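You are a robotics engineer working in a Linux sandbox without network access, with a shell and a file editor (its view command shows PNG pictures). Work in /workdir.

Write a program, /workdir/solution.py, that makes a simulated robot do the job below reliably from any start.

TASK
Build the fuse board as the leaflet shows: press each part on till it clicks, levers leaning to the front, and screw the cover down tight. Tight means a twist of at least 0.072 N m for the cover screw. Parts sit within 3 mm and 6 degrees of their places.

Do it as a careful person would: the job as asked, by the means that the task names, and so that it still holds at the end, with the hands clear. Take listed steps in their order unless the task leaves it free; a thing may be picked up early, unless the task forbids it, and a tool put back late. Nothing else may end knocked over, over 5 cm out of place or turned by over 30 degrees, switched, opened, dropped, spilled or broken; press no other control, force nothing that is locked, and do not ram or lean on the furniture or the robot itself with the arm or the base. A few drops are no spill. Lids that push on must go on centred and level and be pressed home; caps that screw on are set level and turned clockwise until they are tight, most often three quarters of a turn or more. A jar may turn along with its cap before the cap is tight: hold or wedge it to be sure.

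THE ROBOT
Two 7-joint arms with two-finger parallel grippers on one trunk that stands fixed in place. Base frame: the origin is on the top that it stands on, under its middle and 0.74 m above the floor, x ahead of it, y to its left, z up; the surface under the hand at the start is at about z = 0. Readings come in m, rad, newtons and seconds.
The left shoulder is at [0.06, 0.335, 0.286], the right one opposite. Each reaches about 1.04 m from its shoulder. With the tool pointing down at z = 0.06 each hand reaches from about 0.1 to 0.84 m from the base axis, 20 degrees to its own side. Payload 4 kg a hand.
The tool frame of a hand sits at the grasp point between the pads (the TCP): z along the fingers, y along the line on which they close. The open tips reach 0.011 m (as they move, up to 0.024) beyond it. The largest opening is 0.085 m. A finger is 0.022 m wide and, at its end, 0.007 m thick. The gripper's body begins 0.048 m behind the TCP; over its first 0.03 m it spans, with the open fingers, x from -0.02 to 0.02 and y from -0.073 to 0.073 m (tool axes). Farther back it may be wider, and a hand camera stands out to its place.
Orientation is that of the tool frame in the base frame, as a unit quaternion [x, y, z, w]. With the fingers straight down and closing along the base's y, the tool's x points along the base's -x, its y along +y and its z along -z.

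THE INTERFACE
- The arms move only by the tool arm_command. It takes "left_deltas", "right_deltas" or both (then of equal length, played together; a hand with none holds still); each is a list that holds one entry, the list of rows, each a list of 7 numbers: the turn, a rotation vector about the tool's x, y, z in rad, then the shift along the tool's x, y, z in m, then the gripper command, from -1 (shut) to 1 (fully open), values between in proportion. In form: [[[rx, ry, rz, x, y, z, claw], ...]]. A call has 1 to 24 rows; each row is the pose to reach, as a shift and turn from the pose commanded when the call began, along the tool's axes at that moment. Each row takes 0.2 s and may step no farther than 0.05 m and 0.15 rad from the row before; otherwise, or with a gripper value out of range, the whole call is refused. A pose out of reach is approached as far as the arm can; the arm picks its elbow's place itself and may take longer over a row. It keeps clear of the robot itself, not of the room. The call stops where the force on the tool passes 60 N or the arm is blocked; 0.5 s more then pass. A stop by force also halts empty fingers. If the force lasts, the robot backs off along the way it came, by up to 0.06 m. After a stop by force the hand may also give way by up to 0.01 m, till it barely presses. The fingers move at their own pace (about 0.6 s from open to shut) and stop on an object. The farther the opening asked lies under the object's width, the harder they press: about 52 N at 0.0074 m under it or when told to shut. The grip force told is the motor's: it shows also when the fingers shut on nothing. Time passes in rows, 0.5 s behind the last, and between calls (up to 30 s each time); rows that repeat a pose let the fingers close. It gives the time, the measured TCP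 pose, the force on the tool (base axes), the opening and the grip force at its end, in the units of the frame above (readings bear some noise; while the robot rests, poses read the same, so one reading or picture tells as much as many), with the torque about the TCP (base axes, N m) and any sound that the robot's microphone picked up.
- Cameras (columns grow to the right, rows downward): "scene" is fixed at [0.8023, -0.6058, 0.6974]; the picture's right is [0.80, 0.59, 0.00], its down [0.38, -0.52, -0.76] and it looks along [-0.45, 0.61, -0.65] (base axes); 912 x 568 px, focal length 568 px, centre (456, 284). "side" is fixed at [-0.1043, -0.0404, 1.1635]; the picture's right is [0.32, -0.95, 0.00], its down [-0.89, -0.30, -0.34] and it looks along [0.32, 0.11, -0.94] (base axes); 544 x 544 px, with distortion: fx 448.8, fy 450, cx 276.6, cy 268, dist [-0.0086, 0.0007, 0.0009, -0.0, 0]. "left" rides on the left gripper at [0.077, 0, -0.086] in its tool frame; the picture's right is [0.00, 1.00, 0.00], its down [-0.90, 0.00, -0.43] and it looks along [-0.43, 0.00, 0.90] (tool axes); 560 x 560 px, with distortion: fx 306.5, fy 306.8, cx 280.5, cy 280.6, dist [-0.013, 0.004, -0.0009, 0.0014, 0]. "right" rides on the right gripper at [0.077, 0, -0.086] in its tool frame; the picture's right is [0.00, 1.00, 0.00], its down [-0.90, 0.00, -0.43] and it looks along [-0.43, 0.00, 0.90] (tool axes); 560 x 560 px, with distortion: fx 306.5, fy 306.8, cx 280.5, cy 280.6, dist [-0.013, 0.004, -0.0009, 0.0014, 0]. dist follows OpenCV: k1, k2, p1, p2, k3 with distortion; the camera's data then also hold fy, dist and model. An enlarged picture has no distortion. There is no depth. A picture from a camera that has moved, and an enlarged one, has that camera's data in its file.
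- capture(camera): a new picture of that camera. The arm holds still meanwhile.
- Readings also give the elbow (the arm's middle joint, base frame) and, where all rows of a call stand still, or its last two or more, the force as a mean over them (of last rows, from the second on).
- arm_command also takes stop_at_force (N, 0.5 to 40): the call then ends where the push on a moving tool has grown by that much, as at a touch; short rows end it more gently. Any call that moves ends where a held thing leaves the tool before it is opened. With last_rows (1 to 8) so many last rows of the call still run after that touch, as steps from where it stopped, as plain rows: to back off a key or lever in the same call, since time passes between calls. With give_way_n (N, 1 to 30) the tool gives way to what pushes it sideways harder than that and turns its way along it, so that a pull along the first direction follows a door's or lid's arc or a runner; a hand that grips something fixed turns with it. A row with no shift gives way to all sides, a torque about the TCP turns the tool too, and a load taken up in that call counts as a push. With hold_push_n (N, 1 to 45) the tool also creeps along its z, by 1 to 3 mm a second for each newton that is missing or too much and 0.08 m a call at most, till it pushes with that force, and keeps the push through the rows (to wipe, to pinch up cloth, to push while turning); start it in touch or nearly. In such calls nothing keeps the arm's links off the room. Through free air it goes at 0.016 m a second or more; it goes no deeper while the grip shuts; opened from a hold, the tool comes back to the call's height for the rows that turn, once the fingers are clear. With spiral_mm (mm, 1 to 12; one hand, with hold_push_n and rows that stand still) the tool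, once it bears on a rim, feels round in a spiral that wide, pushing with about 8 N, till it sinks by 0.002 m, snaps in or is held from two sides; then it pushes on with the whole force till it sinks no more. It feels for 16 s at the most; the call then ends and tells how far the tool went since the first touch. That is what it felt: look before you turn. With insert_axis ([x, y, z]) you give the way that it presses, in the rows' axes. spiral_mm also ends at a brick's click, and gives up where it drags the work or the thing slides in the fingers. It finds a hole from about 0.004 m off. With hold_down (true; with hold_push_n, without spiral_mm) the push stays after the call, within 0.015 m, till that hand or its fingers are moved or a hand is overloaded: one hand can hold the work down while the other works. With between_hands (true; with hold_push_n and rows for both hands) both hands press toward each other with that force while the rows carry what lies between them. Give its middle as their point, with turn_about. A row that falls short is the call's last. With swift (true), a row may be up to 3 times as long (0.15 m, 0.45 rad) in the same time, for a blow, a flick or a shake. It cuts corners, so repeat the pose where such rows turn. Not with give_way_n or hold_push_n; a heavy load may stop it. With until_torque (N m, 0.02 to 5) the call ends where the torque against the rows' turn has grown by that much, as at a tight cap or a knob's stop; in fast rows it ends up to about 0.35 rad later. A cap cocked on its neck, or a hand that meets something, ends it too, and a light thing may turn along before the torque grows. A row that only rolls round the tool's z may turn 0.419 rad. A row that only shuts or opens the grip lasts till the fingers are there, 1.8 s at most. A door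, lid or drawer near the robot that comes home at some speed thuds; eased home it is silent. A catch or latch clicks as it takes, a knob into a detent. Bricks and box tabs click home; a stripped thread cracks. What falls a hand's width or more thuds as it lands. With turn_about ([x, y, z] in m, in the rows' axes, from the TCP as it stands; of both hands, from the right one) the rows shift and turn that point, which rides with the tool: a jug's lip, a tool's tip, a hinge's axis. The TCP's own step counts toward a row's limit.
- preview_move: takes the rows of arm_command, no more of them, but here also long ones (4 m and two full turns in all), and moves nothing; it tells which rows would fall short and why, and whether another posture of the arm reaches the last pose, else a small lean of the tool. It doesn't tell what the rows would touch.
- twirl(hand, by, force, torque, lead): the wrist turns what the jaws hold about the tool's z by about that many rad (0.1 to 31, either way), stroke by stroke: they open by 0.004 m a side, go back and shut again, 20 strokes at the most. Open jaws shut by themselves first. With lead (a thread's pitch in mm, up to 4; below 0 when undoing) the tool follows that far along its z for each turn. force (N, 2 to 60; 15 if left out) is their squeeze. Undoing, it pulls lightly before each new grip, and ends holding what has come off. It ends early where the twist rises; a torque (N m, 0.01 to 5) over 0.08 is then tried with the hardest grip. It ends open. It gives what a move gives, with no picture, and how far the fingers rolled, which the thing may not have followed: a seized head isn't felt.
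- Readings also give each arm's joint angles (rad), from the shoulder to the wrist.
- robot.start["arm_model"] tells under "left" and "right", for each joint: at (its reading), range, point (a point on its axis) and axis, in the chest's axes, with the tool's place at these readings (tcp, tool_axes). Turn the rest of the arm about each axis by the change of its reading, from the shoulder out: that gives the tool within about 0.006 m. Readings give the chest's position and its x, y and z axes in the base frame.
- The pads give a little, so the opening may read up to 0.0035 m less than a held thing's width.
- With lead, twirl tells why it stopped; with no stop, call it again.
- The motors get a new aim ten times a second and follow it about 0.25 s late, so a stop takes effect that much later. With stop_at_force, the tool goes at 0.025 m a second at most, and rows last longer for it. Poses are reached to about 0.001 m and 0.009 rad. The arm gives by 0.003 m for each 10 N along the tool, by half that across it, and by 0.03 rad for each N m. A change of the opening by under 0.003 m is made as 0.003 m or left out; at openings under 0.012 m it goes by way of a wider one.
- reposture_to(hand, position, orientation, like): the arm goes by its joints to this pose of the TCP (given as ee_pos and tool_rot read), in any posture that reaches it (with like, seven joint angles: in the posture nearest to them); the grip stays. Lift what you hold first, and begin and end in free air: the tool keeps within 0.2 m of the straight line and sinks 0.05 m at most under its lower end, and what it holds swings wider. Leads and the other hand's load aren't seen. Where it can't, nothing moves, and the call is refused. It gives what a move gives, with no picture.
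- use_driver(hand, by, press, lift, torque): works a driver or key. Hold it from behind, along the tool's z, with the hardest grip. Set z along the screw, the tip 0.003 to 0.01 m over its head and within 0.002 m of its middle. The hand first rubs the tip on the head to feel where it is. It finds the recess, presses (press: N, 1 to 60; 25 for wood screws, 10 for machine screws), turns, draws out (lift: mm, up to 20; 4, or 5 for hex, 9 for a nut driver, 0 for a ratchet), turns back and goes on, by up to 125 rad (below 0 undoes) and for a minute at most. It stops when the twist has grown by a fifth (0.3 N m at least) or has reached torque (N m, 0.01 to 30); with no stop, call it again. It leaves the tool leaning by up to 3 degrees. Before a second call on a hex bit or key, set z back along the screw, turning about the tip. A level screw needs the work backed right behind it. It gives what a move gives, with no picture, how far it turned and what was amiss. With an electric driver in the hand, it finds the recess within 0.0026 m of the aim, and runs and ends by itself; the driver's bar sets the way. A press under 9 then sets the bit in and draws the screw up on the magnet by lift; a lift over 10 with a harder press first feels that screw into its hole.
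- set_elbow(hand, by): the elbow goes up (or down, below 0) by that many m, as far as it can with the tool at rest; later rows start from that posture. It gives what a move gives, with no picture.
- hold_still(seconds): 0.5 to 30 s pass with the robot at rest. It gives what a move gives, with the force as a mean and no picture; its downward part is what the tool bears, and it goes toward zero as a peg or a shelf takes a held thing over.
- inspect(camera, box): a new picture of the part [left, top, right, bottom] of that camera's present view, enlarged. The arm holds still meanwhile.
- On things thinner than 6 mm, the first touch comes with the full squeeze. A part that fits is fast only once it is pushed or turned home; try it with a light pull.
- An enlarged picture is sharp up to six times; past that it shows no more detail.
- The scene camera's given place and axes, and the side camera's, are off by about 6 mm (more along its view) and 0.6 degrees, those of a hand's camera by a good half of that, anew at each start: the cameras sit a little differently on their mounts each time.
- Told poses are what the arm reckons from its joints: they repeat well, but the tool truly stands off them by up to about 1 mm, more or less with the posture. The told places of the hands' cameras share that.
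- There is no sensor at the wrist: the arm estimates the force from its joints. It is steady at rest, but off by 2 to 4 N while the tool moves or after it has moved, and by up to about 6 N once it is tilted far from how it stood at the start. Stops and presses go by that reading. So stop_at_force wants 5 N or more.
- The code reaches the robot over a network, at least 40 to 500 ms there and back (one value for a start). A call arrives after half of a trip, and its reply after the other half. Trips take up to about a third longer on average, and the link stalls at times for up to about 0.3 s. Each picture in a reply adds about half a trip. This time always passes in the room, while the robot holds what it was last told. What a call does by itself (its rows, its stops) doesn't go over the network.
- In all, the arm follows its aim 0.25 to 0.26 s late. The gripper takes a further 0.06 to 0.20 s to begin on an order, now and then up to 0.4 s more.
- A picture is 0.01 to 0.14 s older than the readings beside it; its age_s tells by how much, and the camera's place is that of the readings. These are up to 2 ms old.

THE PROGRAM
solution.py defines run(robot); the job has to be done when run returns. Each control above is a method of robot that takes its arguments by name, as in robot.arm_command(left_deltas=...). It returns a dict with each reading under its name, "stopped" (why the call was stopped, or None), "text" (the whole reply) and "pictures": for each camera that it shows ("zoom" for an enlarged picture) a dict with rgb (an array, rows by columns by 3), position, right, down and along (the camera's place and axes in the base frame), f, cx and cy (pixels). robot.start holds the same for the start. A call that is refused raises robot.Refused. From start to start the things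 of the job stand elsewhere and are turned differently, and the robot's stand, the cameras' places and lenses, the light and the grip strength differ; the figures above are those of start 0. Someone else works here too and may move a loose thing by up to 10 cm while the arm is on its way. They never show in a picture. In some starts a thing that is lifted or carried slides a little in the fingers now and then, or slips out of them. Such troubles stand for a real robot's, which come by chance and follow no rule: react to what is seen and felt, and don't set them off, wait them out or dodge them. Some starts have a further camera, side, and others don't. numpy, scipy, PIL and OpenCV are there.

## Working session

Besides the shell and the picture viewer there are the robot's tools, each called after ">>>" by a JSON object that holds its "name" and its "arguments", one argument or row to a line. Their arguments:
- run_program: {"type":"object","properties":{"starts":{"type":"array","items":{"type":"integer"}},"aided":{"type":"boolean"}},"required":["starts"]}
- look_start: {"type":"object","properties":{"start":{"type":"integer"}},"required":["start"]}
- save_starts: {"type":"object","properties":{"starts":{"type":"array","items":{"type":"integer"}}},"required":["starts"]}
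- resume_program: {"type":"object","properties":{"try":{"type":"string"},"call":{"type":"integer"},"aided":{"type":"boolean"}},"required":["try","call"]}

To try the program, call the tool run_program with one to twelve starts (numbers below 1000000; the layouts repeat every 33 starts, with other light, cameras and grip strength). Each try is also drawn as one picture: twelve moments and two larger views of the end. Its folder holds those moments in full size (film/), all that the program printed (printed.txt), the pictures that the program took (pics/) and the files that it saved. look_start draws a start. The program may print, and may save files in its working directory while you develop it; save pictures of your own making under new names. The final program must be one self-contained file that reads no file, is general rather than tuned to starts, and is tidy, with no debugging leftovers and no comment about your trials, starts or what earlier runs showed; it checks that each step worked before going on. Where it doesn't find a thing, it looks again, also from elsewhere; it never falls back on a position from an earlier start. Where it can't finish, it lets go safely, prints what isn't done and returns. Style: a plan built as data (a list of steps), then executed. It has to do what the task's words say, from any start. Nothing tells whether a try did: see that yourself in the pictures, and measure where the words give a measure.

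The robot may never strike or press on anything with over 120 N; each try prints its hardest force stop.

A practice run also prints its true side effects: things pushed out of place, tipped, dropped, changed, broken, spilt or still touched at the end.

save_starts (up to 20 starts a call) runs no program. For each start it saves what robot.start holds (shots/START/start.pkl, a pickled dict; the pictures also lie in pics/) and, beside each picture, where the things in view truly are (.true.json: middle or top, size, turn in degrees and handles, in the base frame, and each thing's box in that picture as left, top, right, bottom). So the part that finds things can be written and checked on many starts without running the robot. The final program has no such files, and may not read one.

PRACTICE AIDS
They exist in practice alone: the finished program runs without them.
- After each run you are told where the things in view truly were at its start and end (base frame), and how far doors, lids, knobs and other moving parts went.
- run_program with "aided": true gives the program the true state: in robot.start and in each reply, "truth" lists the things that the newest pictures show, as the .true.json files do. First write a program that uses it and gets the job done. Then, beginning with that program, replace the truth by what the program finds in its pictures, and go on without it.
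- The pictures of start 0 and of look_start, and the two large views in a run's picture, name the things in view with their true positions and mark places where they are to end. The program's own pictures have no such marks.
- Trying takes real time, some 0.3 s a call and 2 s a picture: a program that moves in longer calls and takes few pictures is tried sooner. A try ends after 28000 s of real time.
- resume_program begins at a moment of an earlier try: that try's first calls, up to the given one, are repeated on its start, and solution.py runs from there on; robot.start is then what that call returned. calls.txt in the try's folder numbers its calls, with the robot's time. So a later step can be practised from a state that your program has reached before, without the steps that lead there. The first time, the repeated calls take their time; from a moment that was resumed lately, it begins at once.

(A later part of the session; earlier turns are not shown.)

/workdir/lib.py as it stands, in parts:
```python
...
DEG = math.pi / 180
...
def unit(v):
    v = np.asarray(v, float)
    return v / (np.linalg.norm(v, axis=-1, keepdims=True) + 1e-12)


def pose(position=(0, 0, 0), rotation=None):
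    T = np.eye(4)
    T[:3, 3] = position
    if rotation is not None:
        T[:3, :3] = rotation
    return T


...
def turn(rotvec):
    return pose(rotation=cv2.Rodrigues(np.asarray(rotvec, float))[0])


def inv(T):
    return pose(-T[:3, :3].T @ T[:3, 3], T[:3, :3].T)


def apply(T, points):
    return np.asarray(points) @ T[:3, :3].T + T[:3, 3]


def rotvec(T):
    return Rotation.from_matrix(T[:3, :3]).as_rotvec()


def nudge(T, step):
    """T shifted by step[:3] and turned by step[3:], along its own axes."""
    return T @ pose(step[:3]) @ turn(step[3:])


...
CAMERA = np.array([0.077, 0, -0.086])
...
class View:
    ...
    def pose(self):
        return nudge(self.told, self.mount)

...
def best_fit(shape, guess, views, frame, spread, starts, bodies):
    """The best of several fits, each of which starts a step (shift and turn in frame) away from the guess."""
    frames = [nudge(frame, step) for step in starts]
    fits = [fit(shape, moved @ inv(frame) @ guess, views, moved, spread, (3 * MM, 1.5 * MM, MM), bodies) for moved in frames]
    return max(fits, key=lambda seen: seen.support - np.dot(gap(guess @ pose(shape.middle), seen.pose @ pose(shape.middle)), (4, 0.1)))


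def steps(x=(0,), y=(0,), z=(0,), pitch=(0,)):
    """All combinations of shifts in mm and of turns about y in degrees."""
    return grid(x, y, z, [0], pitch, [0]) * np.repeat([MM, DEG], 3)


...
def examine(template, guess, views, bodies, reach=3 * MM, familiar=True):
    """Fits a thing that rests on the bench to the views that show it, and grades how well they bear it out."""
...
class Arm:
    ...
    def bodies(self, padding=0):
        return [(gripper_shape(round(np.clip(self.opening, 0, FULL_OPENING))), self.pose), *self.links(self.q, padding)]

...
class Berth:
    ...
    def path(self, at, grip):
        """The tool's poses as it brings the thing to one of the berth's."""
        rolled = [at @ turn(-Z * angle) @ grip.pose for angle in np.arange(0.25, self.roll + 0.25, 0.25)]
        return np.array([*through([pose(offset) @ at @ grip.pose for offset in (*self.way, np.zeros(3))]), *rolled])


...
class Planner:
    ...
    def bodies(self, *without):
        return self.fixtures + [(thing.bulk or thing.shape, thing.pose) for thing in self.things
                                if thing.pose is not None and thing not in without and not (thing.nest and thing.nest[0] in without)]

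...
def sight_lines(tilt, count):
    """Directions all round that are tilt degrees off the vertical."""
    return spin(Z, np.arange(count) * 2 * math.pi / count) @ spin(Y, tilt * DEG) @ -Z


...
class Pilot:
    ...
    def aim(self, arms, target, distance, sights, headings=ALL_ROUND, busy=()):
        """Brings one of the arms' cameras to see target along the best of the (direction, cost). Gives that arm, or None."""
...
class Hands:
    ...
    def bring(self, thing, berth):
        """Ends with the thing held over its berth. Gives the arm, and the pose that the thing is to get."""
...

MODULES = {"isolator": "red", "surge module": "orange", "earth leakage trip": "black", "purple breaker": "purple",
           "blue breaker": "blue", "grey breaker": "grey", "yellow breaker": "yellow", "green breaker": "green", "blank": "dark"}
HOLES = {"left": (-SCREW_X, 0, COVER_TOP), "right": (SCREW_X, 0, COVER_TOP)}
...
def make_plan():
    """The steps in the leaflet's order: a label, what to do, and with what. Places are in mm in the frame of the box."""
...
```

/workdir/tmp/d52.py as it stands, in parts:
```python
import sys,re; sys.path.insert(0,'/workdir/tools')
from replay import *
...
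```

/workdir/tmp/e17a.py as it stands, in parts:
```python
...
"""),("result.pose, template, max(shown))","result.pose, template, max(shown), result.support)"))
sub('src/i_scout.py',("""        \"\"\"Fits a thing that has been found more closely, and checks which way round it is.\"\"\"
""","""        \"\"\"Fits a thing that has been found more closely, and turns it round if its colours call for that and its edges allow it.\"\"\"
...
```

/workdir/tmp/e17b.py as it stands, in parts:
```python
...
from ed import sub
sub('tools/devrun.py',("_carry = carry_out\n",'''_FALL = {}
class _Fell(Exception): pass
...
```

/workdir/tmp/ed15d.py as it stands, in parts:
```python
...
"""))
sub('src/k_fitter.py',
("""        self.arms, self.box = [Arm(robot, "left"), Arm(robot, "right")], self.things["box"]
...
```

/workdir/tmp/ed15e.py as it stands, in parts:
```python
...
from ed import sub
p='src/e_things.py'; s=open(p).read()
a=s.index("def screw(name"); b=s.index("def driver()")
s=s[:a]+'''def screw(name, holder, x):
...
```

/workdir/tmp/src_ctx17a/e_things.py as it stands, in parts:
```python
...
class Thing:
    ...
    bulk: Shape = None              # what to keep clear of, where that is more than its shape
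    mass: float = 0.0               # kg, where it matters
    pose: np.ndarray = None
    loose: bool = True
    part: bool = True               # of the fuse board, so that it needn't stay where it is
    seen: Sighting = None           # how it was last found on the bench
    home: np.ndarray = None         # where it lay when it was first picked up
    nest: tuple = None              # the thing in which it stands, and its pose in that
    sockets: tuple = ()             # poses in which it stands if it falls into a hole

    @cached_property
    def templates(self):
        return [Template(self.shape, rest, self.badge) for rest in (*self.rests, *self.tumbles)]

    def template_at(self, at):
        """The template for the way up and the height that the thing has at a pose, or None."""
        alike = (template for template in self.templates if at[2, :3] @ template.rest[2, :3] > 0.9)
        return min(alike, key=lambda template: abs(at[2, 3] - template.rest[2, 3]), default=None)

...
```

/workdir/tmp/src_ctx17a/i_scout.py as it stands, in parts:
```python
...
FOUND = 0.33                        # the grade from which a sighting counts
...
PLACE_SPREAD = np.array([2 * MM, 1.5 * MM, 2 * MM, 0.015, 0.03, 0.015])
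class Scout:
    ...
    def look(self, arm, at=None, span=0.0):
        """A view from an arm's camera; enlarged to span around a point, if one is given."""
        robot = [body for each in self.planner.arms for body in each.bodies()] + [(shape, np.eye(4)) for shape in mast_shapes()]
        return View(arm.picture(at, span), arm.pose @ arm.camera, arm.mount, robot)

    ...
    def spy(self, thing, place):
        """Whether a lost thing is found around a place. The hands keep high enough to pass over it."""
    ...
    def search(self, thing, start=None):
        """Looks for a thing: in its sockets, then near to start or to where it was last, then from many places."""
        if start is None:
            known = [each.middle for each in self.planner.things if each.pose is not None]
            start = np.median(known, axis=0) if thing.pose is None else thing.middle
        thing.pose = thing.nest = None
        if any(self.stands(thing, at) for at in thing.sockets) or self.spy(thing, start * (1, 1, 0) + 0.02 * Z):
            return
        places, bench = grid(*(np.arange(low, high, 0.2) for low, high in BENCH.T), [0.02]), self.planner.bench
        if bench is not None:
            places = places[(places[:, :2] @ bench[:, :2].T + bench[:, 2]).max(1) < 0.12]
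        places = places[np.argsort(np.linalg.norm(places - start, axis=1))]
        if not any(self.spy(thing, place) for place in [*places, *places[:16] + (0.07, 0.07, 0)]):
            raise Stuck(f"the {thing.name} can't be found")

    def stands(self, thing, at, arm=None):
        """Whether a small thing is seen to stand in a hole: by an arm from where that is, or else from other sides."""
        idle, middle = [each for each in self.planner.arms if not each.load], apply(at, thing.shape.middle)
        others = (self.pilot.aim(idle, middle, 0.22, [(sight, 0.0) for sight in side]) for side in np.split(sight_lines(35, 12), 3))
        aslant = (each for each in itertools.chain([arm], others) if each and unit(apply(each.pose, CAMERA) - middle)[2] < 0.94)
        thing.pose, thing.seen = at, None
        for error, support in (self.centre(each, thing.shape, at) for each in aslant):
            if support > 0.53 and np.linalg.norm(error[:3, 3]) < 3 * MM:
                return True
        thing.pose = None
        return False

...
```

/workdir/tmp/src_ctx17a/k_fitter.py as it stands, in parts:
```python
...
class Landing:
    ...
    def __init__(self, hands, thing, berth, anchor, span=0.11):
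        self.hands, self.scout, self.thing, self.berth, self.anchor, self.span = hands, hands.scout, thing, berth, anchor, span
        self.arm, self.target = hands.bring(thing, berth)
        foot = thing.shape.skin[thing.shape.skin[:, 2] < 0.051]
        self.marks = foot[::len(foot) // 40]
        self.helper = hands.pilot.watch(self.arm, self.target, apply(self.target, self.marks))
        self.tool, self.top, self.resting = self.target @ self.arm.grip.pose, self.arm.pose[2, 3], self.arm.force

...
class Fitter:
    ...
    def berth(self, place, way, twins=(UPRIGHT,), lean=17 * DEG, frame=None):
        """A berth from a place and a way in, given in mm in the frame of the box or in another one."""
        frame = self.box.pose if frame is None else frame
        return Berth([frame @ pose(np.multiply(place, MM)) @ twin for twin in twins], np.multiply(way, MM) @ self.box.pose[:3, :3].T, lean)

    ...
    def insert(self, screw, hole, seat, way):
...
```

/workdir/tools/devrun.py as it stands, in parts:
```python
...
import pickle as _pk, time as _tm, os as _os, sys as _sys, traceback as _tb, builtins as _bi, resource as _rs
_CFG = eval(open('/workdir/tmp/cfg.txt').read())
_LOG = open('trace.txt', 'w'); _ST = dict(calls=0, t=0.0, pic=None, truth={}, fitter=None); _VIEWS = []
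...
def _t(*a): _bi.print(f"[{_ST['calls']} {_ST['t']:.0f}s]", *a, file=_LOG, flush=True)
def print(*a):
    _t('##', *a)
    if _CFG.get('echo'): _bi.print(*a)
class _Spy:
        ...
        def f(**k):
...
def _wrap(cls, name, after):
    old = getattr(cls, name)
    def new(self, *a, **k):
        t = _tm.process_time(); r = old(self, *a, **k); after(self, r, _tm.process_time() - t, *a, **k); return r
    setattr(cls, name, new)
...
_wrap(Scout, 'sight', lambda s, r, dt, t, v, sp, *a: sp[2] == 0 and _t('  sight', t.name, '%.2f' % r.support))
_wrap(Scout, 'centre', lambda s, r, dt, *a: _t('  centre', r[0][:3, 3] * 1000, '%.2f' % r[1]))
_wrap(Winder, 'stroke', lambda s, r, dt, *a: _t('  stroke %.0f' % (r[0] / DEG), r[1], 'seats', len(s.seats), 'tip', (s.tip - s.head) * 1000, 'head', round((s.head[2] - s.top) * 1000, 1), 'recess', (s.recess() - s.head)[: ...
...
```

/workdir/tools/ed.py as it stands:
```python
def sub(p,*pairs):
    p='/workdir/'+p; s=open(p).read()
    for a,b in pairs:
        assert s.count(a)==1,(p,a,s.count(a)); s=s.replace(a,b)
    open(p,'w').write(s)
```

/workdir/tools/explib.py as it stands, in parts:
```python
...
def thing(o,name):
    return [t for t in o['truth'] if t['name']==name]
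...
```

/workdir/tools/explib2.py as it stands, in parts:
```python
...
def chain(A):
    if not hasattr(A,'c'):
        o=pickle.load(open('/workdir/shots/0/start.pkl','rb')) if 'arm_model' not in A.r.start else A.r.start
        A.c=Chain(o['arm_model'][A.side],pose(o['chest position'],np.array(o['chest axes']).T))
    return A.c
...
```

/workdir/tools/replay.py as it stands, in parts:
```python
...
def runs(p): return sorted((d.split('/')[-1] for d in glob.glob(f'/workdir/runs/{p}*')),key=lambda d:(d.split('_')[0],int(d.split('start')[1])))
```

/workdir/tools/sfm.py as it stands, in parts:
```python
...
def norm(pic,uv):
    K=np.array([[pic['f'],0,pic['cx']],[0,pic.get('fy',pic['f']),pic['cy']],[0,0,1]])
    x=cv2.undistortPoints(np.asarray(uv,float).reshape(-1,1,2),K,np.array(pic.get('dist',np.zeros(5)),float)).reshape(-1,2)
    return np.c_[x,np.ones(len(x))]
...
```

View /workdir/tmp/o.png

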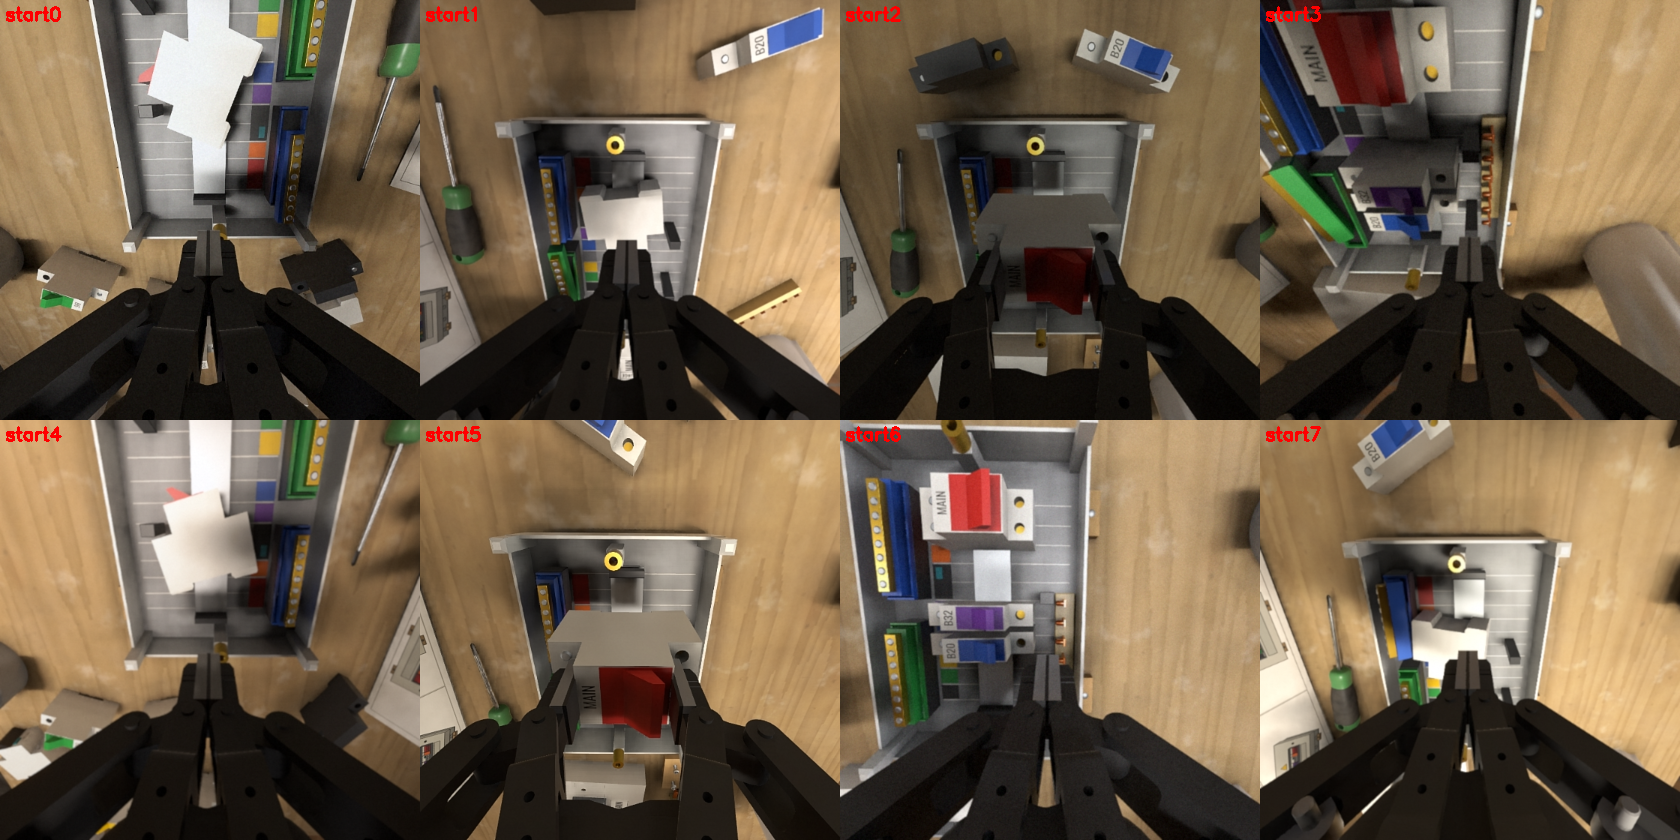

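```bash
cd /workdir && cat > tmp/e17c.py <<'EOF'
import sys; sys.path.insert(0,'/workdir/tools')
from ed import sub
sub('src/i_scout.py',("""        if any(self.stands(thing, at) for at in thing.sockets) or self.spy(thing, start * (1, 1, 0) + 0.02 * Z):
            return
""","""        caught = (self.stands(thing, at) if thing.small else np.linalg.norm((at[:3, 3] - start)[:2]) < 0.06 and self.sits(thing, at)
                  for at in thing.sockets)
        if any(caught) or self.spy(thing, start * (1, 1, 0) + 0.02 * Z):
            return
"""),("""    def stands(self, thing, at, arm=None):
        \"\"\"Whether a small thing is seen to stand in a hole: by an arm from where that is, or else from other sides.\"\"\"
        idle, middle = [each for each in self.planner.arms if not each.load], apply(at, thing.shape.middle)
        others = (self.pilot.aim(idle, middle, 0.22, [(sight, 0.0) for sight in side]) for side in np.split(sight_lines(35, 12), 3))
        aslant = (each for each in itertools.chain([arm], others) if each and unit(apply(each.pose, CAMERA) - middle)[2] < 0.94)
        thing.pose, thing.seen = at, None
""","""    def sides(self, point, distance):
        \"\"\"Brings an idle hand's camera to see a point from three sides in turn. Yields the arm each time.\"\"\"
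        idle = [arm for arm in self.planner.arms if not arm.load]
        for side in np.split(sight_lines(35, 12), 3):
            if arm := self.pilot.aim(idle, point, distance, [(sight, 0.0) for sight in side]):
                yield arm

    def sits(self, thing, at):
        \"\"\"Whether a part is seen to have fallen into its place, or nearly so.\"\"\"
        thing.pose, thing.seen, bodies = at, None, self.planner.bodies(thing)
        views = [self.look(arm) for arm in self.sides(thing.middle, 0.22 + thing.shape.radius)]
        seen = max((examine(thing.template_at(at), nudge(at, step), views, bodies, familiar=False)
                    for step in steps(x=range(-18, 19, 6), z=(0, 3, 6))), key=lambda each: each.grade)
        tilted = best_fit(thing.shape, seen.pose, views, seen.pose @ pose(thing.shape.middle), PLACE_SPREAD, steps(), bodies)
        thing.pose = tilted.pose if seen.grade > 1.3 * FOUND else None
        return thing.pose is not None

    def stands(self, thing, at, arm=None):
        \"\"\"Whether a small thing is seen to stand in a hole: by an arm from where that is, or else from other sides.\"\"\"
        thing.pose, thing.seen, middle = at, None, apply(at, thing.shape.middle)
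        arms = itertools.chain([arm] if arm else [], self.sides(middle, 0.22))
        aslant = (each for each in arms if unit(apply(each.pose, CAMERA) - middle)[2] < 0.94)
"""))
sub('src/k_fitter.py',("""        self.arm, self.target = hands.bring(thing, berth)
""","""        thing.sockets = berth.poses[:1] if thing.part else ()
        self.arm, self.target = hands.bring(thing, berth)
"""))
sub('src/e_things.py',("# poses in which it stands if it falls into a hole","# poses in which it stands if it falls into a hole, or into its place"))
sub('tools/devrun.py',("_wrap(Scout, 'centre',","_wrap(Scout, 'sits', lambda s, r, dt, t, at: _t('## sits', t.name, r, *([(t.pose - at)[:3, 3] @ s.box.pose[:3, :3] * 1000, rotvec(t.pose @ inv(at)) @ s.box.pose[:3, :3] / DEG] if r else [])))\n_wrap(Scout, 'centre',"))
EOF
python tmp/e17c.py && python tools/build.py && cat > tmp/d54.py <<'EOF'
import sys,re; sys.path.insert(0,'/workdir/tools')
from replay import *
plan={kw.get('name'):kw for _,_,kw in make_plan()}
for run in runs('061'):
    for l in open(f'runs/{run}/trace.txt'):
        m=re.search(r'FELL (.*?) \d+ op.*view (\d+) (\[.*?\])',l)
        if not m: continue
        n=int(m[2]); f,arm,v0,T=at(run,n-1); f,arm,v,T=at(run,n); t=f.things[m[1]]; kw=plan[m[1]]
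        A=f.berth(kw['place'],kw['way']).poses[0]; B=f.planner.bodies(t); views=[v0,v]
        seen=max((examine(t.template_at(A),nudge(A,s),views,B,familiar=False) for s in steps(x=range(-18,19,6),z=(0,3,6))),key=lambda e:e.grade)
        ti=best_fit(t.shape,seen.pose,views,seen.pose@pose(t.shape.middle),PLACE_SPREAD,steps(),B); R=f.box.pose[:3,:3]
        print(run,m[1],'true',m[3],'grade %.2f'%seen.grade,'sup %.2f %.2f'%(seen.support,ti.support),((apply(ti.pose,t.shape.middle)-apply(A,t.shape.middle))@R*1000).round(1),(rotvec(ti.pose@inv(A))@R/DEG).round(1))
EOF
python tmp/d54.py
```

```text
061_start0 green bar true [-0.2  0.4  1.1] grade 0.47 sup 0.58 0.60 [-0.7 -0.9  3.9] [ 0.4 -0.2  0.8]
061_start0 blue bar true [14.8  1.1  3.1] grade 0.36 sup 0.64 0.66 [-6.2  0.5  5.9] [ 0.3 -2.   0.6]
061_start0 isolator true [-89.7 -12.3 -18. ] grade 0.04 sup 0.29 0.32 [16.1  0.2 -0.7] [0.3 1.  0.2]
061_start1 green bar true [19.9  1.2  4.2] grade 0.40 sup 0.52 0.52 [18.  -1.3  5.2] [ 0.   0.4 -0.2]
061_start1 blue bar true [-0.1 -0.5  1.1] grade 0.33 sup 0.56 0.56 [-0.4 -0.   1.3] [ 0.2 -0.8 -0.1]
061_start1 isolator true [-48.9   3.4 -18. ] grade 0.04 sup 0.22 0.22 [-14.2   1.5   5.6] [-0.2  0.6 -1.3]
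061_start2 green bar true [-0.3 -1.3  1.1] grade 0.64 sup 0.73 0.75 [ 6.6 -0.4  6.6] [ 0.2 -0.5 -0.2]
061_start2 blue bar true [-0.3 -0.8  1.1] grade 0.81 sup 0.84 0.82 [-0.7 -0.1  1. ] [ 0.2 -0.  -0.1]
061_start2 isolator true [-62.1  16.  -18. ] grade 0.04 sup 0.24 0.26 [-14.4   1.4   5.4] [-0.1  1.5 -0.2]
061_start3 green bar true [20.2 11.7  2.1] grade 0.12 sup 0.42 0.37 [13.4 -1.   4.1] [ 0.1  0.1 -0.8]
061_start3 blue bar true [ 0.2 -0.2  1.1] grade 0.52 sup 0.67 0.68 [-0.8  0.5  0.1] [-0.1 -0.9 -0.2]
061_start3 isolator true [-5.7 -0.2  0. ] grade 0.46 sup 0.64 0.68 [-6.4  0.7 -0.6] [ 0.3 -0.7  0.7]
061_start3 blue breaker true [-4.7 -0.3  0. ] grade 0.26 sup 0.66 0.72 [-4.9 -0.2 -1.7] [ 0.5 -0.1 -0.2]
061_start3 busbar true [  0.4 -28.2 -42. ] grade 0.11 sup 0.46 0.38 [-18.2  -0.    5.7] [-0.8  0.   3. ]
061_start4 green bar true [0.1 0.3 1.1] grade 0.71 sup 0.77 0.77 [-0.7  0.7  0.9] [ 0.2  0.8 -0.4]
061_start4 blue bar true [0.1 0.6 1.1] grade 0.61 sup 0.68 0.69 [10.  -0.   0.6] [0.3 0.4 0.6]
061_start4 isolator true [-61.7  -7.5 -18. ] grade 0.04 sup 0.26 0.27 [14.1 -0.   2.5] [ 0.6 -0.2  1.7]
061_start5 green bar true [7.7 0.3 3.1] grade 0.10 sup 0.51 0.53 [15.6 -0.3  5.3] [-0.   1.3  0.1]
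061_start5 blue bar true [-0.3 -0.5  1.1] grade 0.11 sup 0.38 0.40 [-17.4  -0.9   4.3] [-0.3 -0.5  0.2]
061_start5 isolator true [-51.1  -0.6 -18. ] grade 0.04 sup 0.18 0.19 [-15.8  -0.9  -0.5] [0.1 1.  0.3]
061_start6 green bar true [ 0.1 -0.4  1.1] grade 0.16 sup 0.69 0.71 [-0.5 -0.8  2.2] [0.4 0.1 0.1]
061_start6 blue bar true [0.1 0.7 1.1] grade 0.73 sup 0.78 0.80 [ 0.3 -0.1  0.5] [0.1 0.8 0.3]
061_start6 isolator true [-6.8  0.7  0. ] grade 0.29 sup 0.47 0.48 [-6.3  0.6  1.2] [ 0.3 -0.1 -0.2]
061_start6 blue breaker true [-5.8 -0.4  0. ] grade 0.61 sup 0.70 0.73 [-5.5  0.2 -1.2] [ 0.1 -0.2  1.5]
061_start6 busbar true [ -9.8 -28.3 -42. ] grade 0.18 sup 0.42 0.41 [-5.4 -1.3  0.1] [-0.3 -0.7  0.2]
061_start7 green bar true [-0.  -0.5  1.1] grade 0.59 sup 0.67 0.74 [ 0.2 -0.1  1.6] [ 0.1 -0.3  1.3]
061_start7 blue bar true [-1.   4.5 -0.8] grade 0.13 sup 0.35 0.35 [ 5.1  0.2 -1. ] [-0.3  1.  -0.7]
061_start7 isolator true [-66.   21.5 -18. ] grade 0.03 sup 0.18 0.22 [-18.    1.    4.3] [-0.8 -1.6  3.3]
```

```bash
cd /workdir && python - <<'EOF'
import sys; sys.path.insert(0,'/workdir/tools')
from ed import sub
sub('src/i_scout.py',("""        seen = max((examine(thing.template_at(at), nudge(at, step), views, bodies, familiar=False)
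                    for step in steps(x=range(-18, 19, 6), z=(0, 3, 6))), key=lambda each: each.grade)
""","""        starts = (nudge(at, step) for step in steps(x=range(-18, 19, 6), z=(0, 3, 6)))
        seen = max((examine(thing.template_at(at), start, views, bodies) for start in starts), key=lambda each: each.grade)
"""))
fall={8:{'green bar':30,'cover':62},9:{'blue bar':25,'grey breaker':35,'cover':50},10:{'green bar':18,'blank':40,'cover':44},11:{'surge module':35,'cover':38},
12:{'yellow breaker':42,'cover':58},13:{'green bar':45,'blue bar':40,'cover':55},14:{'busbar':14,'cover':62},16:{'blue bar':55,'purple breaker':50,'cover':48},22:{'cover':60},15:{'green bar':60,'earth leakage trip':38,'cover':41}}
open('/workdir/tmp/cfg.txt','w').write(repr(dict(until=14,fall=fall,recover=1,maxcalls=1000)))
EOF
python tools/build.py tools/devrun.py
```

```text
(no output)
```

>>> {"name": "run_program", "arguments": {
  "starts": [8,9,10,11,12,13,14,15,16,22],
  "aided": true
}}

```text
start 8: the program ran to its end; ended at 679 s after 287 calls; force stops 0; side effects: none; picture: runs/062_start8/film.png
truly, at the start (base frame, m): fuse board cover middle [0.395, 0.4, 0.025], turned -89.0 degrees; blank module middle [0.391, -0.177, 0.036], turned -89.0 degrees; green breaker middle [0.365, -0.098, 0.041], turned -87.0 degrees; yellow breaker middle [0.233, -0.327, 0.041], turned -88.0 degrees; grey breaker middle [0.232, -0.177, 0.041], turned -111.0 degrees; blue breaker middle [0.117, -0.038, 0.041], turned -101.0 degrees; purple breaker middle [0.237, -0.233, 0.041], turned -94.0 degrees; earth leakage trip middle [0.368, -0.278, 0.041], turned -83.0 degrees; surge module middle [0.367, -0.33, 0.037], turned -98.0 degrees; main isolator middle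 [0.12, -0.174, 0.018], turned 53.0 degrees; busbar middle [0.215, 0.459, 0.01], turned 9.0 degrees; green terminal bar middle [0.49, -0.314, 0.008], turned 157.0 degrees; blue terminal bar middle [0.474, -0.227, 0.008], turned -9.0 degrees; cover screw middle [0.225, 0.342, 0.016], turned -90.0 degrees; cover screw middle [0.225, 0.298, 0.016], turned -90.0 degrees; leaflet middle [0.625, 0.086, 0.133], turned -91.0 degrees
truly, at the end (base frame, m): fuse board cover middle [0.395, 0.4, 0.025], turned -89.0 degrees; blank module middle [0.391, -0.177, 0.036], turned -89.0 degrees; green breaker middle [0.365, -0.098, 0.041], turned -87.0 degrees; yellow breaker middle [0.233, -0.327, 0.041], turned -88.0 degrees; grey breaker middle [0.232, -0.177, 0.041], turned -111.0 degrees; blue breaker middle [0.117, -0.038, 0.041], turned -101.0 degrees; purple breaker middle [0.237, -0.233, 0.041], turned -94.0 degrees; earth leakage trip middle [0.368, -0.278, 0.041], turned -83.0 degrees; surge module middle [0.367, -0.33, 0.037], turned -98.0 degrees; main isolator middle [0.12, -0.174, 0.018], turned 53.0 degrees; busbar middle [0.215, 0.459, 0.01], turned 9.0 degrees; green terminal bar middle [0.382, 0.146, 0.047], turned -94.0 degrees; blue terminal bar middle [0.474, -0.227, 0.008], turned -9.0 degrees; cover screw middle [0.225, 0.342, 0.016], turned -90.0 degrees; cover screw middle [0.225, 0.298, 0.016], turned -90.0 degrees
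STUCK the green bar can't be found

start 9: the program ran to its end; ended at 1266 s after 796 calls; force stops 0; side effects: none; picture: runs/062_start9/film.png
truly, at the start (base frame, m): fuse board cover middle [0.376, 0.389, 0.025], turned -97.0 degrees; blank module middle [0.286, -0.17, 0.036], turned -98.0 degrees; green breaker middle [0.144, -0.145, 0.041], turned -122.0 degrees; yellow breaker middle [0.277, -0.391, 0.041], turned -124.0 degrees; grey breaker middle [0.154, -0.284, 0.041], turned -107.0 degrees; blue breaker middle [0.152, -0.014, 0.041], turned -123.0 degrees; purple breaker middle [0.14, -0.229, 0.041], turned -99.0 degrees; earth leakage trip middle [0.592, -0.304, 0.018], turned -65.0 degrees; surge module middle [0.35, -0.245, 0.037], turned -67.0 degrees; main isolator middle [0.464, -0.246, 0.018], turned 63.0 degrees; busbar middle [0.109, 0.149, 0.01], turned -91.0 degrees; green terminal bar middle [0.396, -0.139, 0.008], turned 17.0 degrees; blue terminal bar middle [0.39, -0.43, 0.008], turned -130.0 degrees; cover screw middle [0.226, 0.342, 0.016], turned -90.0 degrees; cover screw middle [0.226, 0.298, 0.016], turned -90.0 degrees; leaflet middle [0.637, 0.087, 0.133], turned -91.0 degrees
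truly, at the end (base frame, m): fuse board cover middle [0.316, 0.085, 0.065], turned -90.0 degrees; blank module middle [0.305, 0.175, 0.045], turned -90.0 degrees; green breaker middle [0.305, 0.157, 0.05], turned -90.0 degrees; yellow breaker middle [0.305, 0.139, 0.05], turned -90.0 degrees; grey breaker middle [0.305, 0.121, 0.05], turned -90.0 degrees; blue breaker middle [0.306, 0.103, 0.05], turned -90.0 degrees; purple breaker middle [0.306, 0.085, 0.05], turned -90.0 degrees; earth leakage trip middle [0.306, 0.058, 0.05], turned -90.0 degrees; surge module middle [0.306, 0.031, 0.046], turned -90.0 degrees; main isolator middle [0.305, 0.004, 0.05], turned -90.0 degrees; busbar middle [0.263, 0.112, 0.061], turned -91.0 degrees; green terminal bar middle [0.381, 0.143, 0.043], turned 90.0 degrees; cover screw middle [0.226, 0.342, 0.016], turned -90.0 degrees; cover screw middle [0.226, 0.298, 0.016], turned -90.0 degrees; green screwdriver middle [0.486, 0.073, 0.015], turned -97.0 degrees; leaflet middle [0.637, 0.087, 0.133], turned -91.0 degrees

start 10: the program ran to its end; ended at 1544 s after 804 calls; force stops 0; side effects: none; picture: runs/062_start10/film.png
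truly, at the start (base frame, m): fuse board cover middle [0.359, 0.484, 0.025], turned -93.0 degrees; blank module middle [0.294, -0.18, 0.036], turned -70.0 degrees; green breaker middle [0.133, -0.107, 0.041], turned -88.0 degrees; yellow breaker middle [0.083, -0.174, 0.041], turned -128.0 degrees; grey breaker middle [0.229, -0.263, 0.041], turned -86.0 degrees; blue breaker middle [0.238, -0.082, 0.041], turned -54.0 degrees; purple breaker middle [0.189, -0.158, 0.041], turned -104.0 degrees; earth leakage trip middle [0.193, -0.382, 0.018], turned -92.0 degrees; surge module middle [0.323, -0.301, 0.037], turned -91.0 degrees; main isolator middle [0.41, -0.139, 0.018], turned 150.0 degrees; busbar middle [0.029, 0.446, 0.01], turned -78.0 degrees; green terminal bar middle [0.478, -0.246, 0.008], turned 130.0 degrees; blue terminal bar middle [0.398, -0.044, 0.008], turned -165.0 degrees; cover screw middle [0.175, 0.392, 0.016], turned -90.0 degrees; cover screw middle [0.175, 0.348, 0.016], turned -90.0 degrees; leaflet middle [0.607, 0.121, 0.133], turned -91.0 degrees
truly, at the end (base frame, m): fuse board cover middle [0.359, 0.484, 0.025], turned -93.0 degrees; blank module middle [0.255, 0.227, 0.06], turned -90.0 degrees; green breaker middle [0.256, 0.207, 0.05], turned -90.0 degrees; yellow breaker middle [0.256, 0.189, 0.05], turned -90.0 degrees; grey breaker middle [0.256, 0.171, 0.05], turned -90.0 degrees; blue breaker middle [0.256, 0.153, 0.05], turned -90.0 degrees; purple breaker middle [0.256, 0.135, 0.05], turned -90.0 degrees; earth leakage trip middle [0.256, 0.109, 0.05], turned -90.0 degrees; surge module middle [0.255, 0.081, 0.046], turned -90.0 degrees; main isolator middle [0.255, 0.054, 0.05], turned -90.0 degrees; busbar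 middle [0.029, 0.446, 0.01], turned -78.0 degrees; green terminal bar middle [0.331, 0.193, 0.043], turned 90.0 degrees; blue terminal bar middle [0.331, 0.077, 0.043], turned -90.0 degrees; cover screw middle [0.175, 0.392, 0.016], turned -90.0 degrees; cover screw middle [0.175, 0.348, 0.016], turned -90.0 degrees
STUCK the blank can't be found

start 11: the program ran to its end; ended at 1278 s after 797 calls; force stops 0; side effects: none; picture: runs/062_start11/film.png
truly, at the start (base frame, m): fuse board cover middle [0.385, 0.494, 0.025], turned -79.0 degrees; blank module middle [0.379, -0.094, 0.036], turned -90.0 degrees; green breaker middle [0.217, 0.018, 0.041], turned -92.0 degrees; yellow breaker middle [0.135, -0.24, 0.041], turned -82.0 degrees; grey breaker middle [0.339, -0.195, 0.041], turned -68.0 degrees; blue breaker middle [0.366, -0.005, 0.041], turned -99.0 degrees; purple breaker middle [0.164, -0.067, 0.041], turned -62.0 degrees; earth leakage trip middle [0.091, 0.119, 0.018], turned 65.0 degrees; surge module middle [0.394, -0.271, 0.037], turned -110.0 degrees; main isolator middle [0.559, -0.226, 0.018], turned -44.0 degrees; busbar middle [0.138, 0.503, 0.01], turned -115.0 degrees; green terminal bar middle [0.54, -0.142, 0.008], turned 3.0 degrees; blue terminal bar middle [0.5, -0.064, 0.008], turned 24.0 degrees; cover screw middle [0.225, 0.442, 0.016], turned -90.0 degrees; cover screw middle [0.225, 0.398, 0.016], turned -90.0 degrees; green screwdriver middle [0.478, 0.15, 0.015], turned -97.0 degrees
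truly, at the end (base frame, m): fuse board cover middle [0.316, 0.186, 0.065], turned -90.0 degrees; blank module middle [0.305, 0.275, 0.045], turned -90.0 degrees; green breaker middle [0.306, 0.257, 0.05], turned -90.0 degrees; yellow breaker middle [0.306, 0.239, 0.05], turned -90.0 degrees; grey breaker middle [0.305, 0.221, 0.05], turned -90.0 degrees; blue breaker middle [0.305, 0.203, 0.05], turned -90.0 degrees; purple breaker middle [0.305, 0.185, 0.05], turned -90.0 degrees; earth leakage trip middle [0.305, 0.158, 0.05], turned -90.0 degrees; surge module middle [0.306, 0.131, 0.046], turned -90.0 degrees; main isolator middle [0.305, 0.105, 0.05], turned -90.0 degrees; busbar middle [0.263, 0.212, 0.061], turned -90.0 degrees; green terminal bar middle [0.381, 0.243, 0.043], turned 90.0 degrees; blue terminal bar middle [0.381, 0.127, 0.043], turned -90.0 degrees; cover screw middle [0.225, 0.442, 0.016], turned -90.0 degrees; cover screw middle [0.225, 0.398, 0.016], turned -90.0 degrees; green screwdriver middle [0.478, 0.15, 0.015], turned -97.0 degrees

start 12: the program ran to its end; ended at 1536 s after 754 calls; force stops 0; side effects: none; picture: runs/062_start12/film.png
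truly, at the start (base frame, m): fuse board cover middle [0.387, 0.553, 0.025], turned -86.0 degrees; blank module middle [0.349, -0.09, 0.036], turned -85.0 degrees; green breaker middle [0.206, 0.023, 0.041], turned -94.0 degrees; yellow breaker middle [0.325, -0.224, 0.041], turned -93.0 degrees; grey breaker middle [0.159, -0.21, 0.041], turned -69.0 degrees; blue breaker middle [0.278, -0.044, 0.041], turned -79.0 degrees; purple breaker middle [0.298, -0.165, 0.041], turned -86.0 degrees; earth leakage trip middle [0.075, 0.118, 0.018], turned -155.0 degrees; surge module middle [0.47, -0.171, 0.037], turned -54.0 degrees; main isolator middle [0.113, -0.081, 0.018], turned -86.0 degrees; busbar middle [0.148, 0.578, 0.01], turned 1.0 degrees; green terminal bar middle [0.449, -0.277, 0.008], turned -168.0 degrees; blue terminal bar middle [0.497, -0.042, 0.008], turned 125.0 degrees; cover screw middle [0.226, 0.442, 0.016], turned -90.0 degrees; cover screw middle [0.226, 0.398, 0.016], turned -90.0 degrees; green screwdriver middle [0.468, 0.157, 0.015], turned -93.0 degrees
truly, at the end (base frame, m): fuse board cover middle [0.317, 0.186, 0.065], turned -90.0 degrees; blank module middle [0.306, 0.275, 0.045], turned -90.0 degrees; green breaker middle [0.306, 0.257, 0.05], turned -90.0 degrees; yellow breaker middle [0.306, 0.239, 0.05], turned -90.0 degrees; grey breaker middle [0.306, 0.221, 0.05], turned -90.0 degrees; blue breaker middle [0.306, 0.203, 0.05], turned -90.0 degrees; purple breaker middle [0.306, 0.185, 0.05], turned -90.0 degrees; earth leakage trip middle [0.305, 0.158, 0.05], turned -90.0 degrees; surge module middle [0.306, 0.131, 0.046], turned -90.0 degrees; main isolator middle [0.305, 0.104, 0.05], turned -90.0 degrees; busbar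 middle [0.263, 0.212, 0.061], turned -90.0 degrees; green terminal bar middle [0.381, 0.243, 0.043], turned -90.0 degrees; blue terminal bar middle [0.381, 0.127, 0.043], turned -90.0 degrees; cover screw middle [0.226, 0.442, 0.016], turned -90.0 degrees; cover screw middle [0.226, 0.398, 0.016], turned -90.0 degrees; green screwdriver middle [0.468, 0.157, 0.015], turned -93.0 degrees

start 13: the program ran to its end; ended at 1509 s after 819 calls; force stops 0; side effects: none; picture: runs/062_start13/film.png
truly, at the start (base frame, m): fuse board cover middle [0.315, 0.588, 0.025], turned -92.0 degrees; blank module middle [0.269, -0.048, 0.036], turned -81.0 degrees; green breaker middle [0.163, -0.026, 0.041], turned -87.0 degrees; yellow breaker middle [0.104, -0.176, 0.041], turned -93.0 degrees; grey breaker middle [0.079, -0.078, 0.041], turned -66.0 degrees; blue breaker middle [0.152, 0.02, 0.041], turned -89.0 degrees; purple breaker middle [0.266, 0.041, 0.041], turned -94.0 degrees; earth leakage trip middle [0.33, -0.117, 0.041], turned -104.0 degrees; surge module middle [0.309, -0.182, 0.037], turned -90.0 degrees; main isolator middle [0.44, 0.026, 0.018], turned 103.0 degrees; busbar middle [-0.005, 0.65, 0.01], turned 90.0 degrees; green terminal bar middle [0.389, -0.295, 0.008], turned 84.0 degrees; blue terminal bar middle [0.505, -0.093, 0.008], turned -164.0 degrees; cover screw middle [0.175, 0.492, 0.016], turned -90.0 degrees; cover screw middle [0.175, 0.448, 0.016], turned -90.0 degrees; leaflet middle [0.578, 0.344, 0.133], turned -91.0 degrees
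truly, at the end (base frame, m): fuse board cover middle [0.265, 0.235, 0.065], turned -90.0 degrees; blank module middle [0.256, 0.325, 0.045], turned -90.0 degrees; green breaker middle [0.255, 0.307, 0.05], turned -90.0 degrees; yellow breaker middle [0.256, 0.289, 0.05], turned -90.0 degrees; grey breaker middle [0.256, 0.271, 0.05], turned -90.0 degrees; blue breaker middle [0.256, 0.253, 0.05], turned -90.0 degrees; purple breaker middle [0.256, 0.234, 0.05], turned -90.0 degrees; earth leakage trip middle [0.255, 0.208, 0.05], turned -90.0 degrees; surge module middle [0.255, 0.181, 0.046], turned -90.0 degrees; main isolator middle [0.255, 0.154, 0.05], turned -90.0 degrees; busbar middle [0.213, 0.262, 0.061], turned -90.0 degrees; green terminal bar middle [0.331, 0.293, 0.043], turned 90.0 degrees; blue terminal bar middle [0.331, 0.177, 0.043], turned 90.0 degrees; cover screw middle [0.175, 0.492, 0.016], turned -90.0 degrees; cover screw middle [0.175, 0.448, 0.016], turned -90.0 degrees; green screwdriver middle [0.427, 0.22, 0.015], turned -98.0 degrees

start 14: the program ran to its end; ended at 1452 s after 818 calls; force stops 0; side effects: none; picture: runs/062_start14/film.png
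truly, at the start (base frame, m): fuse board cover middle [0.453, 0.533, 0.025], turned 9.0 degrees; blank module middle [0.398, -0.117, 0.036], turned -103.0 degrees; green breaker middle [0.231, -0.087, 0.041], turned -85.0 degrees; yellow breaker middle [0.203, -0.28, 0.041], turned -78.0 degrees; grey breaker middle [0.107, -0.058, 0.041], turned -116.0 degrees; blue breaker middle [0.273, -0.045, 0.041], turned -97.0 degrees; purple breaker middle [0.333, -0.171, 0.041], turned -78.0 degrees; earth leakage trip middle [0.399, -0.018, 0.018], turned -43.0 degrees; surge module middle [0.359, -0.23, 0.037], turned -73.0 degrees; main isolator middle [0.122, -0.189, 0.018], turned 61.0 degrees; busbar middle [0.131, 0.547, 0.01], turned 83.0 degrees; green terminal bar middle [0.487, -0.059, 0.008], turned 97.0 degrees; blue terminal bar middle [0.52, -0.175, 0.008], turned -153.0 degrees; cover screw middle [0.225, 0.442, 0.016], turned -90.0 degrees; cover screw middle [0.225, 0.398, 0.016], turned -90.0 degrees; leaflet middle [0.629, 0.185, 0.133], turned -90.0 degrees
truly, at the end (base frame, m): fuse board cover middle [0.316, 0.186, 0.065], turned -90.0 degrees; blank module middle [0.306, 0.275, 0.045], turned -90.0 degrees; green breaker middle [0.306, 0.257, 0.05], turned -90.0 degrees; yellow breaker middle [0.305, 0.239, 0.05], turned -90.0 degrees; grey breaker middle [0.306, 0.221, 0.05], turned -90.0 degrees; blue breaker middle [0.305, 0.203, 0.05], turned -90.0 degrees; purple breaker middle [0.306, 0.185, 0.05], turned -90.0 degrees; earth leakage trip middle [0.305, 0.158, 0.05], turned -90.0 degrees; surge module middle [0.306, 0.131, 0.046], turned -90.0 degrees; main isolator middle [0.305, 0.104, 0.05], turned -90.0 degrees; green terminal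 bar middle [0.381, 0.243, 0.043], turned -90.0 degrees; cover screw middle [0.225, 0.442, 0.016], turned -90.0 degrees; cover screw middle [0.225, 0.398, 0.016], turned -90.0 degrees; green screwdriver middle [0.488, 0.154, 0.015], turned -85.0 degrees; leaflet middle [0.629, 0.185, 0.133], turned -90.0 degrees

start 15: the program ran to its end; ended at 1357 s after 833 calls; force stops 0; side effects: none; picture: runs/062_start15/film.png
truly, at the start (base frame, m): fuse board cover middle [0.396, 0.535, 0.025], turned -91.0 degrees; blank module middle [0.361, -0.108, 0.036], turned -111.0 degrees; green breaker middle [0.352, -0.031, 0.041], turned -100.0 degrees; yellow breaker middle [0.256, -0.247, 0.041], turned -97.0 degrees; grey breaker middle [0.231, -0.07, 0.041], turned -100.0 degrees; blue breaker middle [0.144, 0.02, 0.041], turned -53.0 degrees; purple breaker middle [0.241, -0.171, 0.041], turned -111.0 degrees; earth leakage trip middle [0.048, -0.155, 0.018], turned -80.0 degrees; surge module middle [0.356, -0.227, 0.037], turned -90.0 degrees; main isolator middle [0.594, -0.196, 0.018], turned 174.0 degrees; busbar middle [0.214, 0.589, 0.01], turned -4.0 degrees; green terminal bar middle [0.472, -0.302, 0.008], turned -8.0 degrees; blue terminal bar middle [0.487, -0.095, 0.008], turned 122.0 degrees; cover screw middle [0.225, 0.442, 0.016], turned -90.0 degrees; cover screw middle [0.225, 0.398, 0.016], turned -90.0 degrees; green screwdriver middle [0.477, 0.215, 0.015], turned -92.0 degrees
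truly, at the end (base frame, m): fuse board cover middle [0.316, 0.185, 0.065], turned -90.0 degrees; blank module middle [0.305, 0.275, 0.045], turned -90.0 degrees; green breaker middle [0.306, 0.257, 0.05], turned -90.0 degrees; yellow breaker middle [0.306, 0.239, 0.05], turned -90.0 degrees; grey breaker middle [0.305, 0.221, 0.05], turned -90.0 degrees; blue breaker middle [0.306, 0.203, 0.05], turned -90.0 degrees; purple breaker middle [0.306, 0.185, 0.05], turned -90.0 degrees; earth leakage trip middle [0.305, 0.158, 0.05], turned -90.0 degrees; surge module middle [0.306, 0.131, 0.046], turned -90.0 degrees; main isolator middle [0.305, 0.104, 0.05], turned -90.0 degrees; busbar middle [0.263, 0.212, 0.061], turned -90.0 degrees; green terminal bar middle [0.381, 0.243, 0.043], turned 90.0 degrees; blue terminal bar middle [0.381, 0.127, 0.043], turned -90.0 degrees; cover screw middle [0.225, 0.398, 0.016], turned -90.0 degrees; green screwdriver middle [0.477, 0.215, 0.015], turned -92.0 degrees; leaflet middle [0.631, 0.275, 0.133], turned -89.0 degrees

start 16: the program ran to its end; ended at 1495 s after 895 calls; force stops 0; side effects: none; picture: runs/062_start16/film.png
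truly, at the start (base frame, m): fuse board cover middle [0.902, -0.116, 0.025], turned 180.0 degrees; blank module middle [0.285, 0.055, 0.036], turned -179.0 degrees; green breaker middle [0.328, 0.1, 0.041], turned -173.0 degrees; yellow breaker middle [0.126, 0.016, 0.041], turned -178.0 degrees; grey breaker middle [0.183, 0.038, 0.041], turned 154.0 degrees; blue breaker middle [0.38, 0.045, 0.041], turned -178.0 degrees; purple breaker middle [0.242, 0.093, 0.041], turned -175.0 degrees; earth leakage trip middle [0.426, 0.04, 0.041], turned 1.0 degrees; surge module middle [0.154, -0.097, 0.037], turned -172.0 degrees; main isolator middle [0.437, 0.216, 0.018], turned -11.0 degrees; busbar middle [0.972, 0.027, 0.01], turned -1.0 degrees; green terminal bar middle [0.376, -0.132, 0.008], turned 6.0 degrees; blue terminal bar middle [0.237, -0.147, 0.008], turned 72.0 degrees; cover screw middle [0.842, 0.074, 0.016], turned -180.0 degrees; cover screw middle [0.798, 0.074, 0.016], turned -180.0 degrees; leaflet middle [0.572, -0.343, 0.133], turned 179.0 degrees
truly, at the end (base frame, m): fuse board cover middle [0.584, -0.017, 0.07], turned 180.0 degrees; blank module middle [0.675, -0.005, 0.045], turned 180.0 degrees; green breaker middle [0.657, -0.006, 0.05], turned 180.0 degrees; yellow breaker middle [0.639, -0.005, 0.05], turned 180.0 degrees; grey breaker middle [0.621, -0.005, 0.05], turned -180.0 degrees; blue breaker middle [0.603, -0.005, 0.05], turned 180.0 degrees; purple breaker middle [0.585, -0.006, 0.05], turned -180.0 degrees; earth leakage trip middle [0.558, -0.005, 0.05], turned -180.0 degrees; surge module middle [0.531, -0.006, 0.046], turned 180.0 degrees; main isolator middle [0.504, -0.006, 0.05], turned 180.0 degrees; busbar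 middle [0.612, 0.037, 0.061], turned 180.0 degrees; green terminal bar middle [0.643, -0.081, 0.043], turned 0.0 degrees; blue terminal bar middle [0.527, -0.081, 0.043], turned 0.0 degrees; cover screw middle [0.842, 0.074, 0.016], turned -180.0 degrees; cover screw middle [0.798, 0.074, 0.016], turned -180.0 degrees
STUCK the cover can't be found

start 22: the program ran to its end; ended at 1206 s after 707 calls; force stops 0; side effects: none; picture: runs/062_start22/film.png
truly, at the start (base frame, m): fuse board cover middle [0.931, -0.098, 0.025], turned 172.0 degrees; blank module middle [0.329, 0.063, 0.036], turned -162.0 degrees; green breaker middle [0.417, 0.179, 0.041], turned 146.0 degrees; yellow breaker middle [0.142, 0.147, 0.041], turned -154.0 degrees; grey breaker middle [0.204, 0.169, 0.041], turned -174.0 degrees; blue breaker middle [0.385, 0.063, 0.041], turned 167.0 degrees; purple breaker middle [0.248, -0.007, 0.041], turned 176.0 degrees; earth leakage trip middle [0.423, -0.173, 0.018], turned -83.0 degrees; surge module middle [0.147, -0.043, 0.037], turned -153.0 degrees; main isolator middle [0.218, -0.186, 0.018], turned 118.0 degrees; busbar middle [0.882, 0.206, 0.01], turned 51.0 degrees; green terminal bar middle [0.309, -0.161, 0.008], turned -95.0 degrees; blue terminal bar middle [0.358, -0.046, 0.008], turned 79.0 degrees; cover screw middle [0.842, 0.074, 0.016], turned -180.0 degrees; cover screw middle [0.798, 0.074, 0.016], turned -180.0 degrees; leaflet middle [0.586, -0.348, 0.133], turned 178.0 degrees
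truly, at the end (base frame, m): fuse board cover middle [0.585, -0.015, 0.065], turned 180.0 degrees; blank module middle [0.675, -0.005, 0.045], turned -180.0 degrees; green breaker middle [0.657, -0.006, 0.05], turned 180.0 degrees; yellow breaker middle [0.639, -0.005, 0.05], turned -180.0 degrees; grey breaker middle [0.621, -0.005, 0.05], turned 180.0 degrees; blue breaker middle [0.603, -0.005, 0.05], turned -180.0 degrees; purple breaker middle [0.585, -0.005, 0.05], turned -180.0 degrees; earth leakage trip middle [0.558, -0.005, 0.05], turned -180.0 degrees; surge module middle [0.531, -0.006, 0.046], turned 180.0 degrees; main isolator middle [0.504, -0.005, 0.05], turned 180.0 degrees; busbar middle [0.612, 0.037, 0.061], turned -180.0 degrees; green terminal bar middle [0.643, -0.081, 0.043], turned 0.0 degrees; blue terminal bar middle [0.527, -0.081, 0.043], turned -180.0 degrees; cover screw middle [0.842, 0.074, 0.016], turned -180.0 degrees; cover screw middle [0.798, 0.074, 0.016], turned -180.0 degrees; green screwdriver middle [0.643, -0.182, 0.015], turned -170.0 degrees
```

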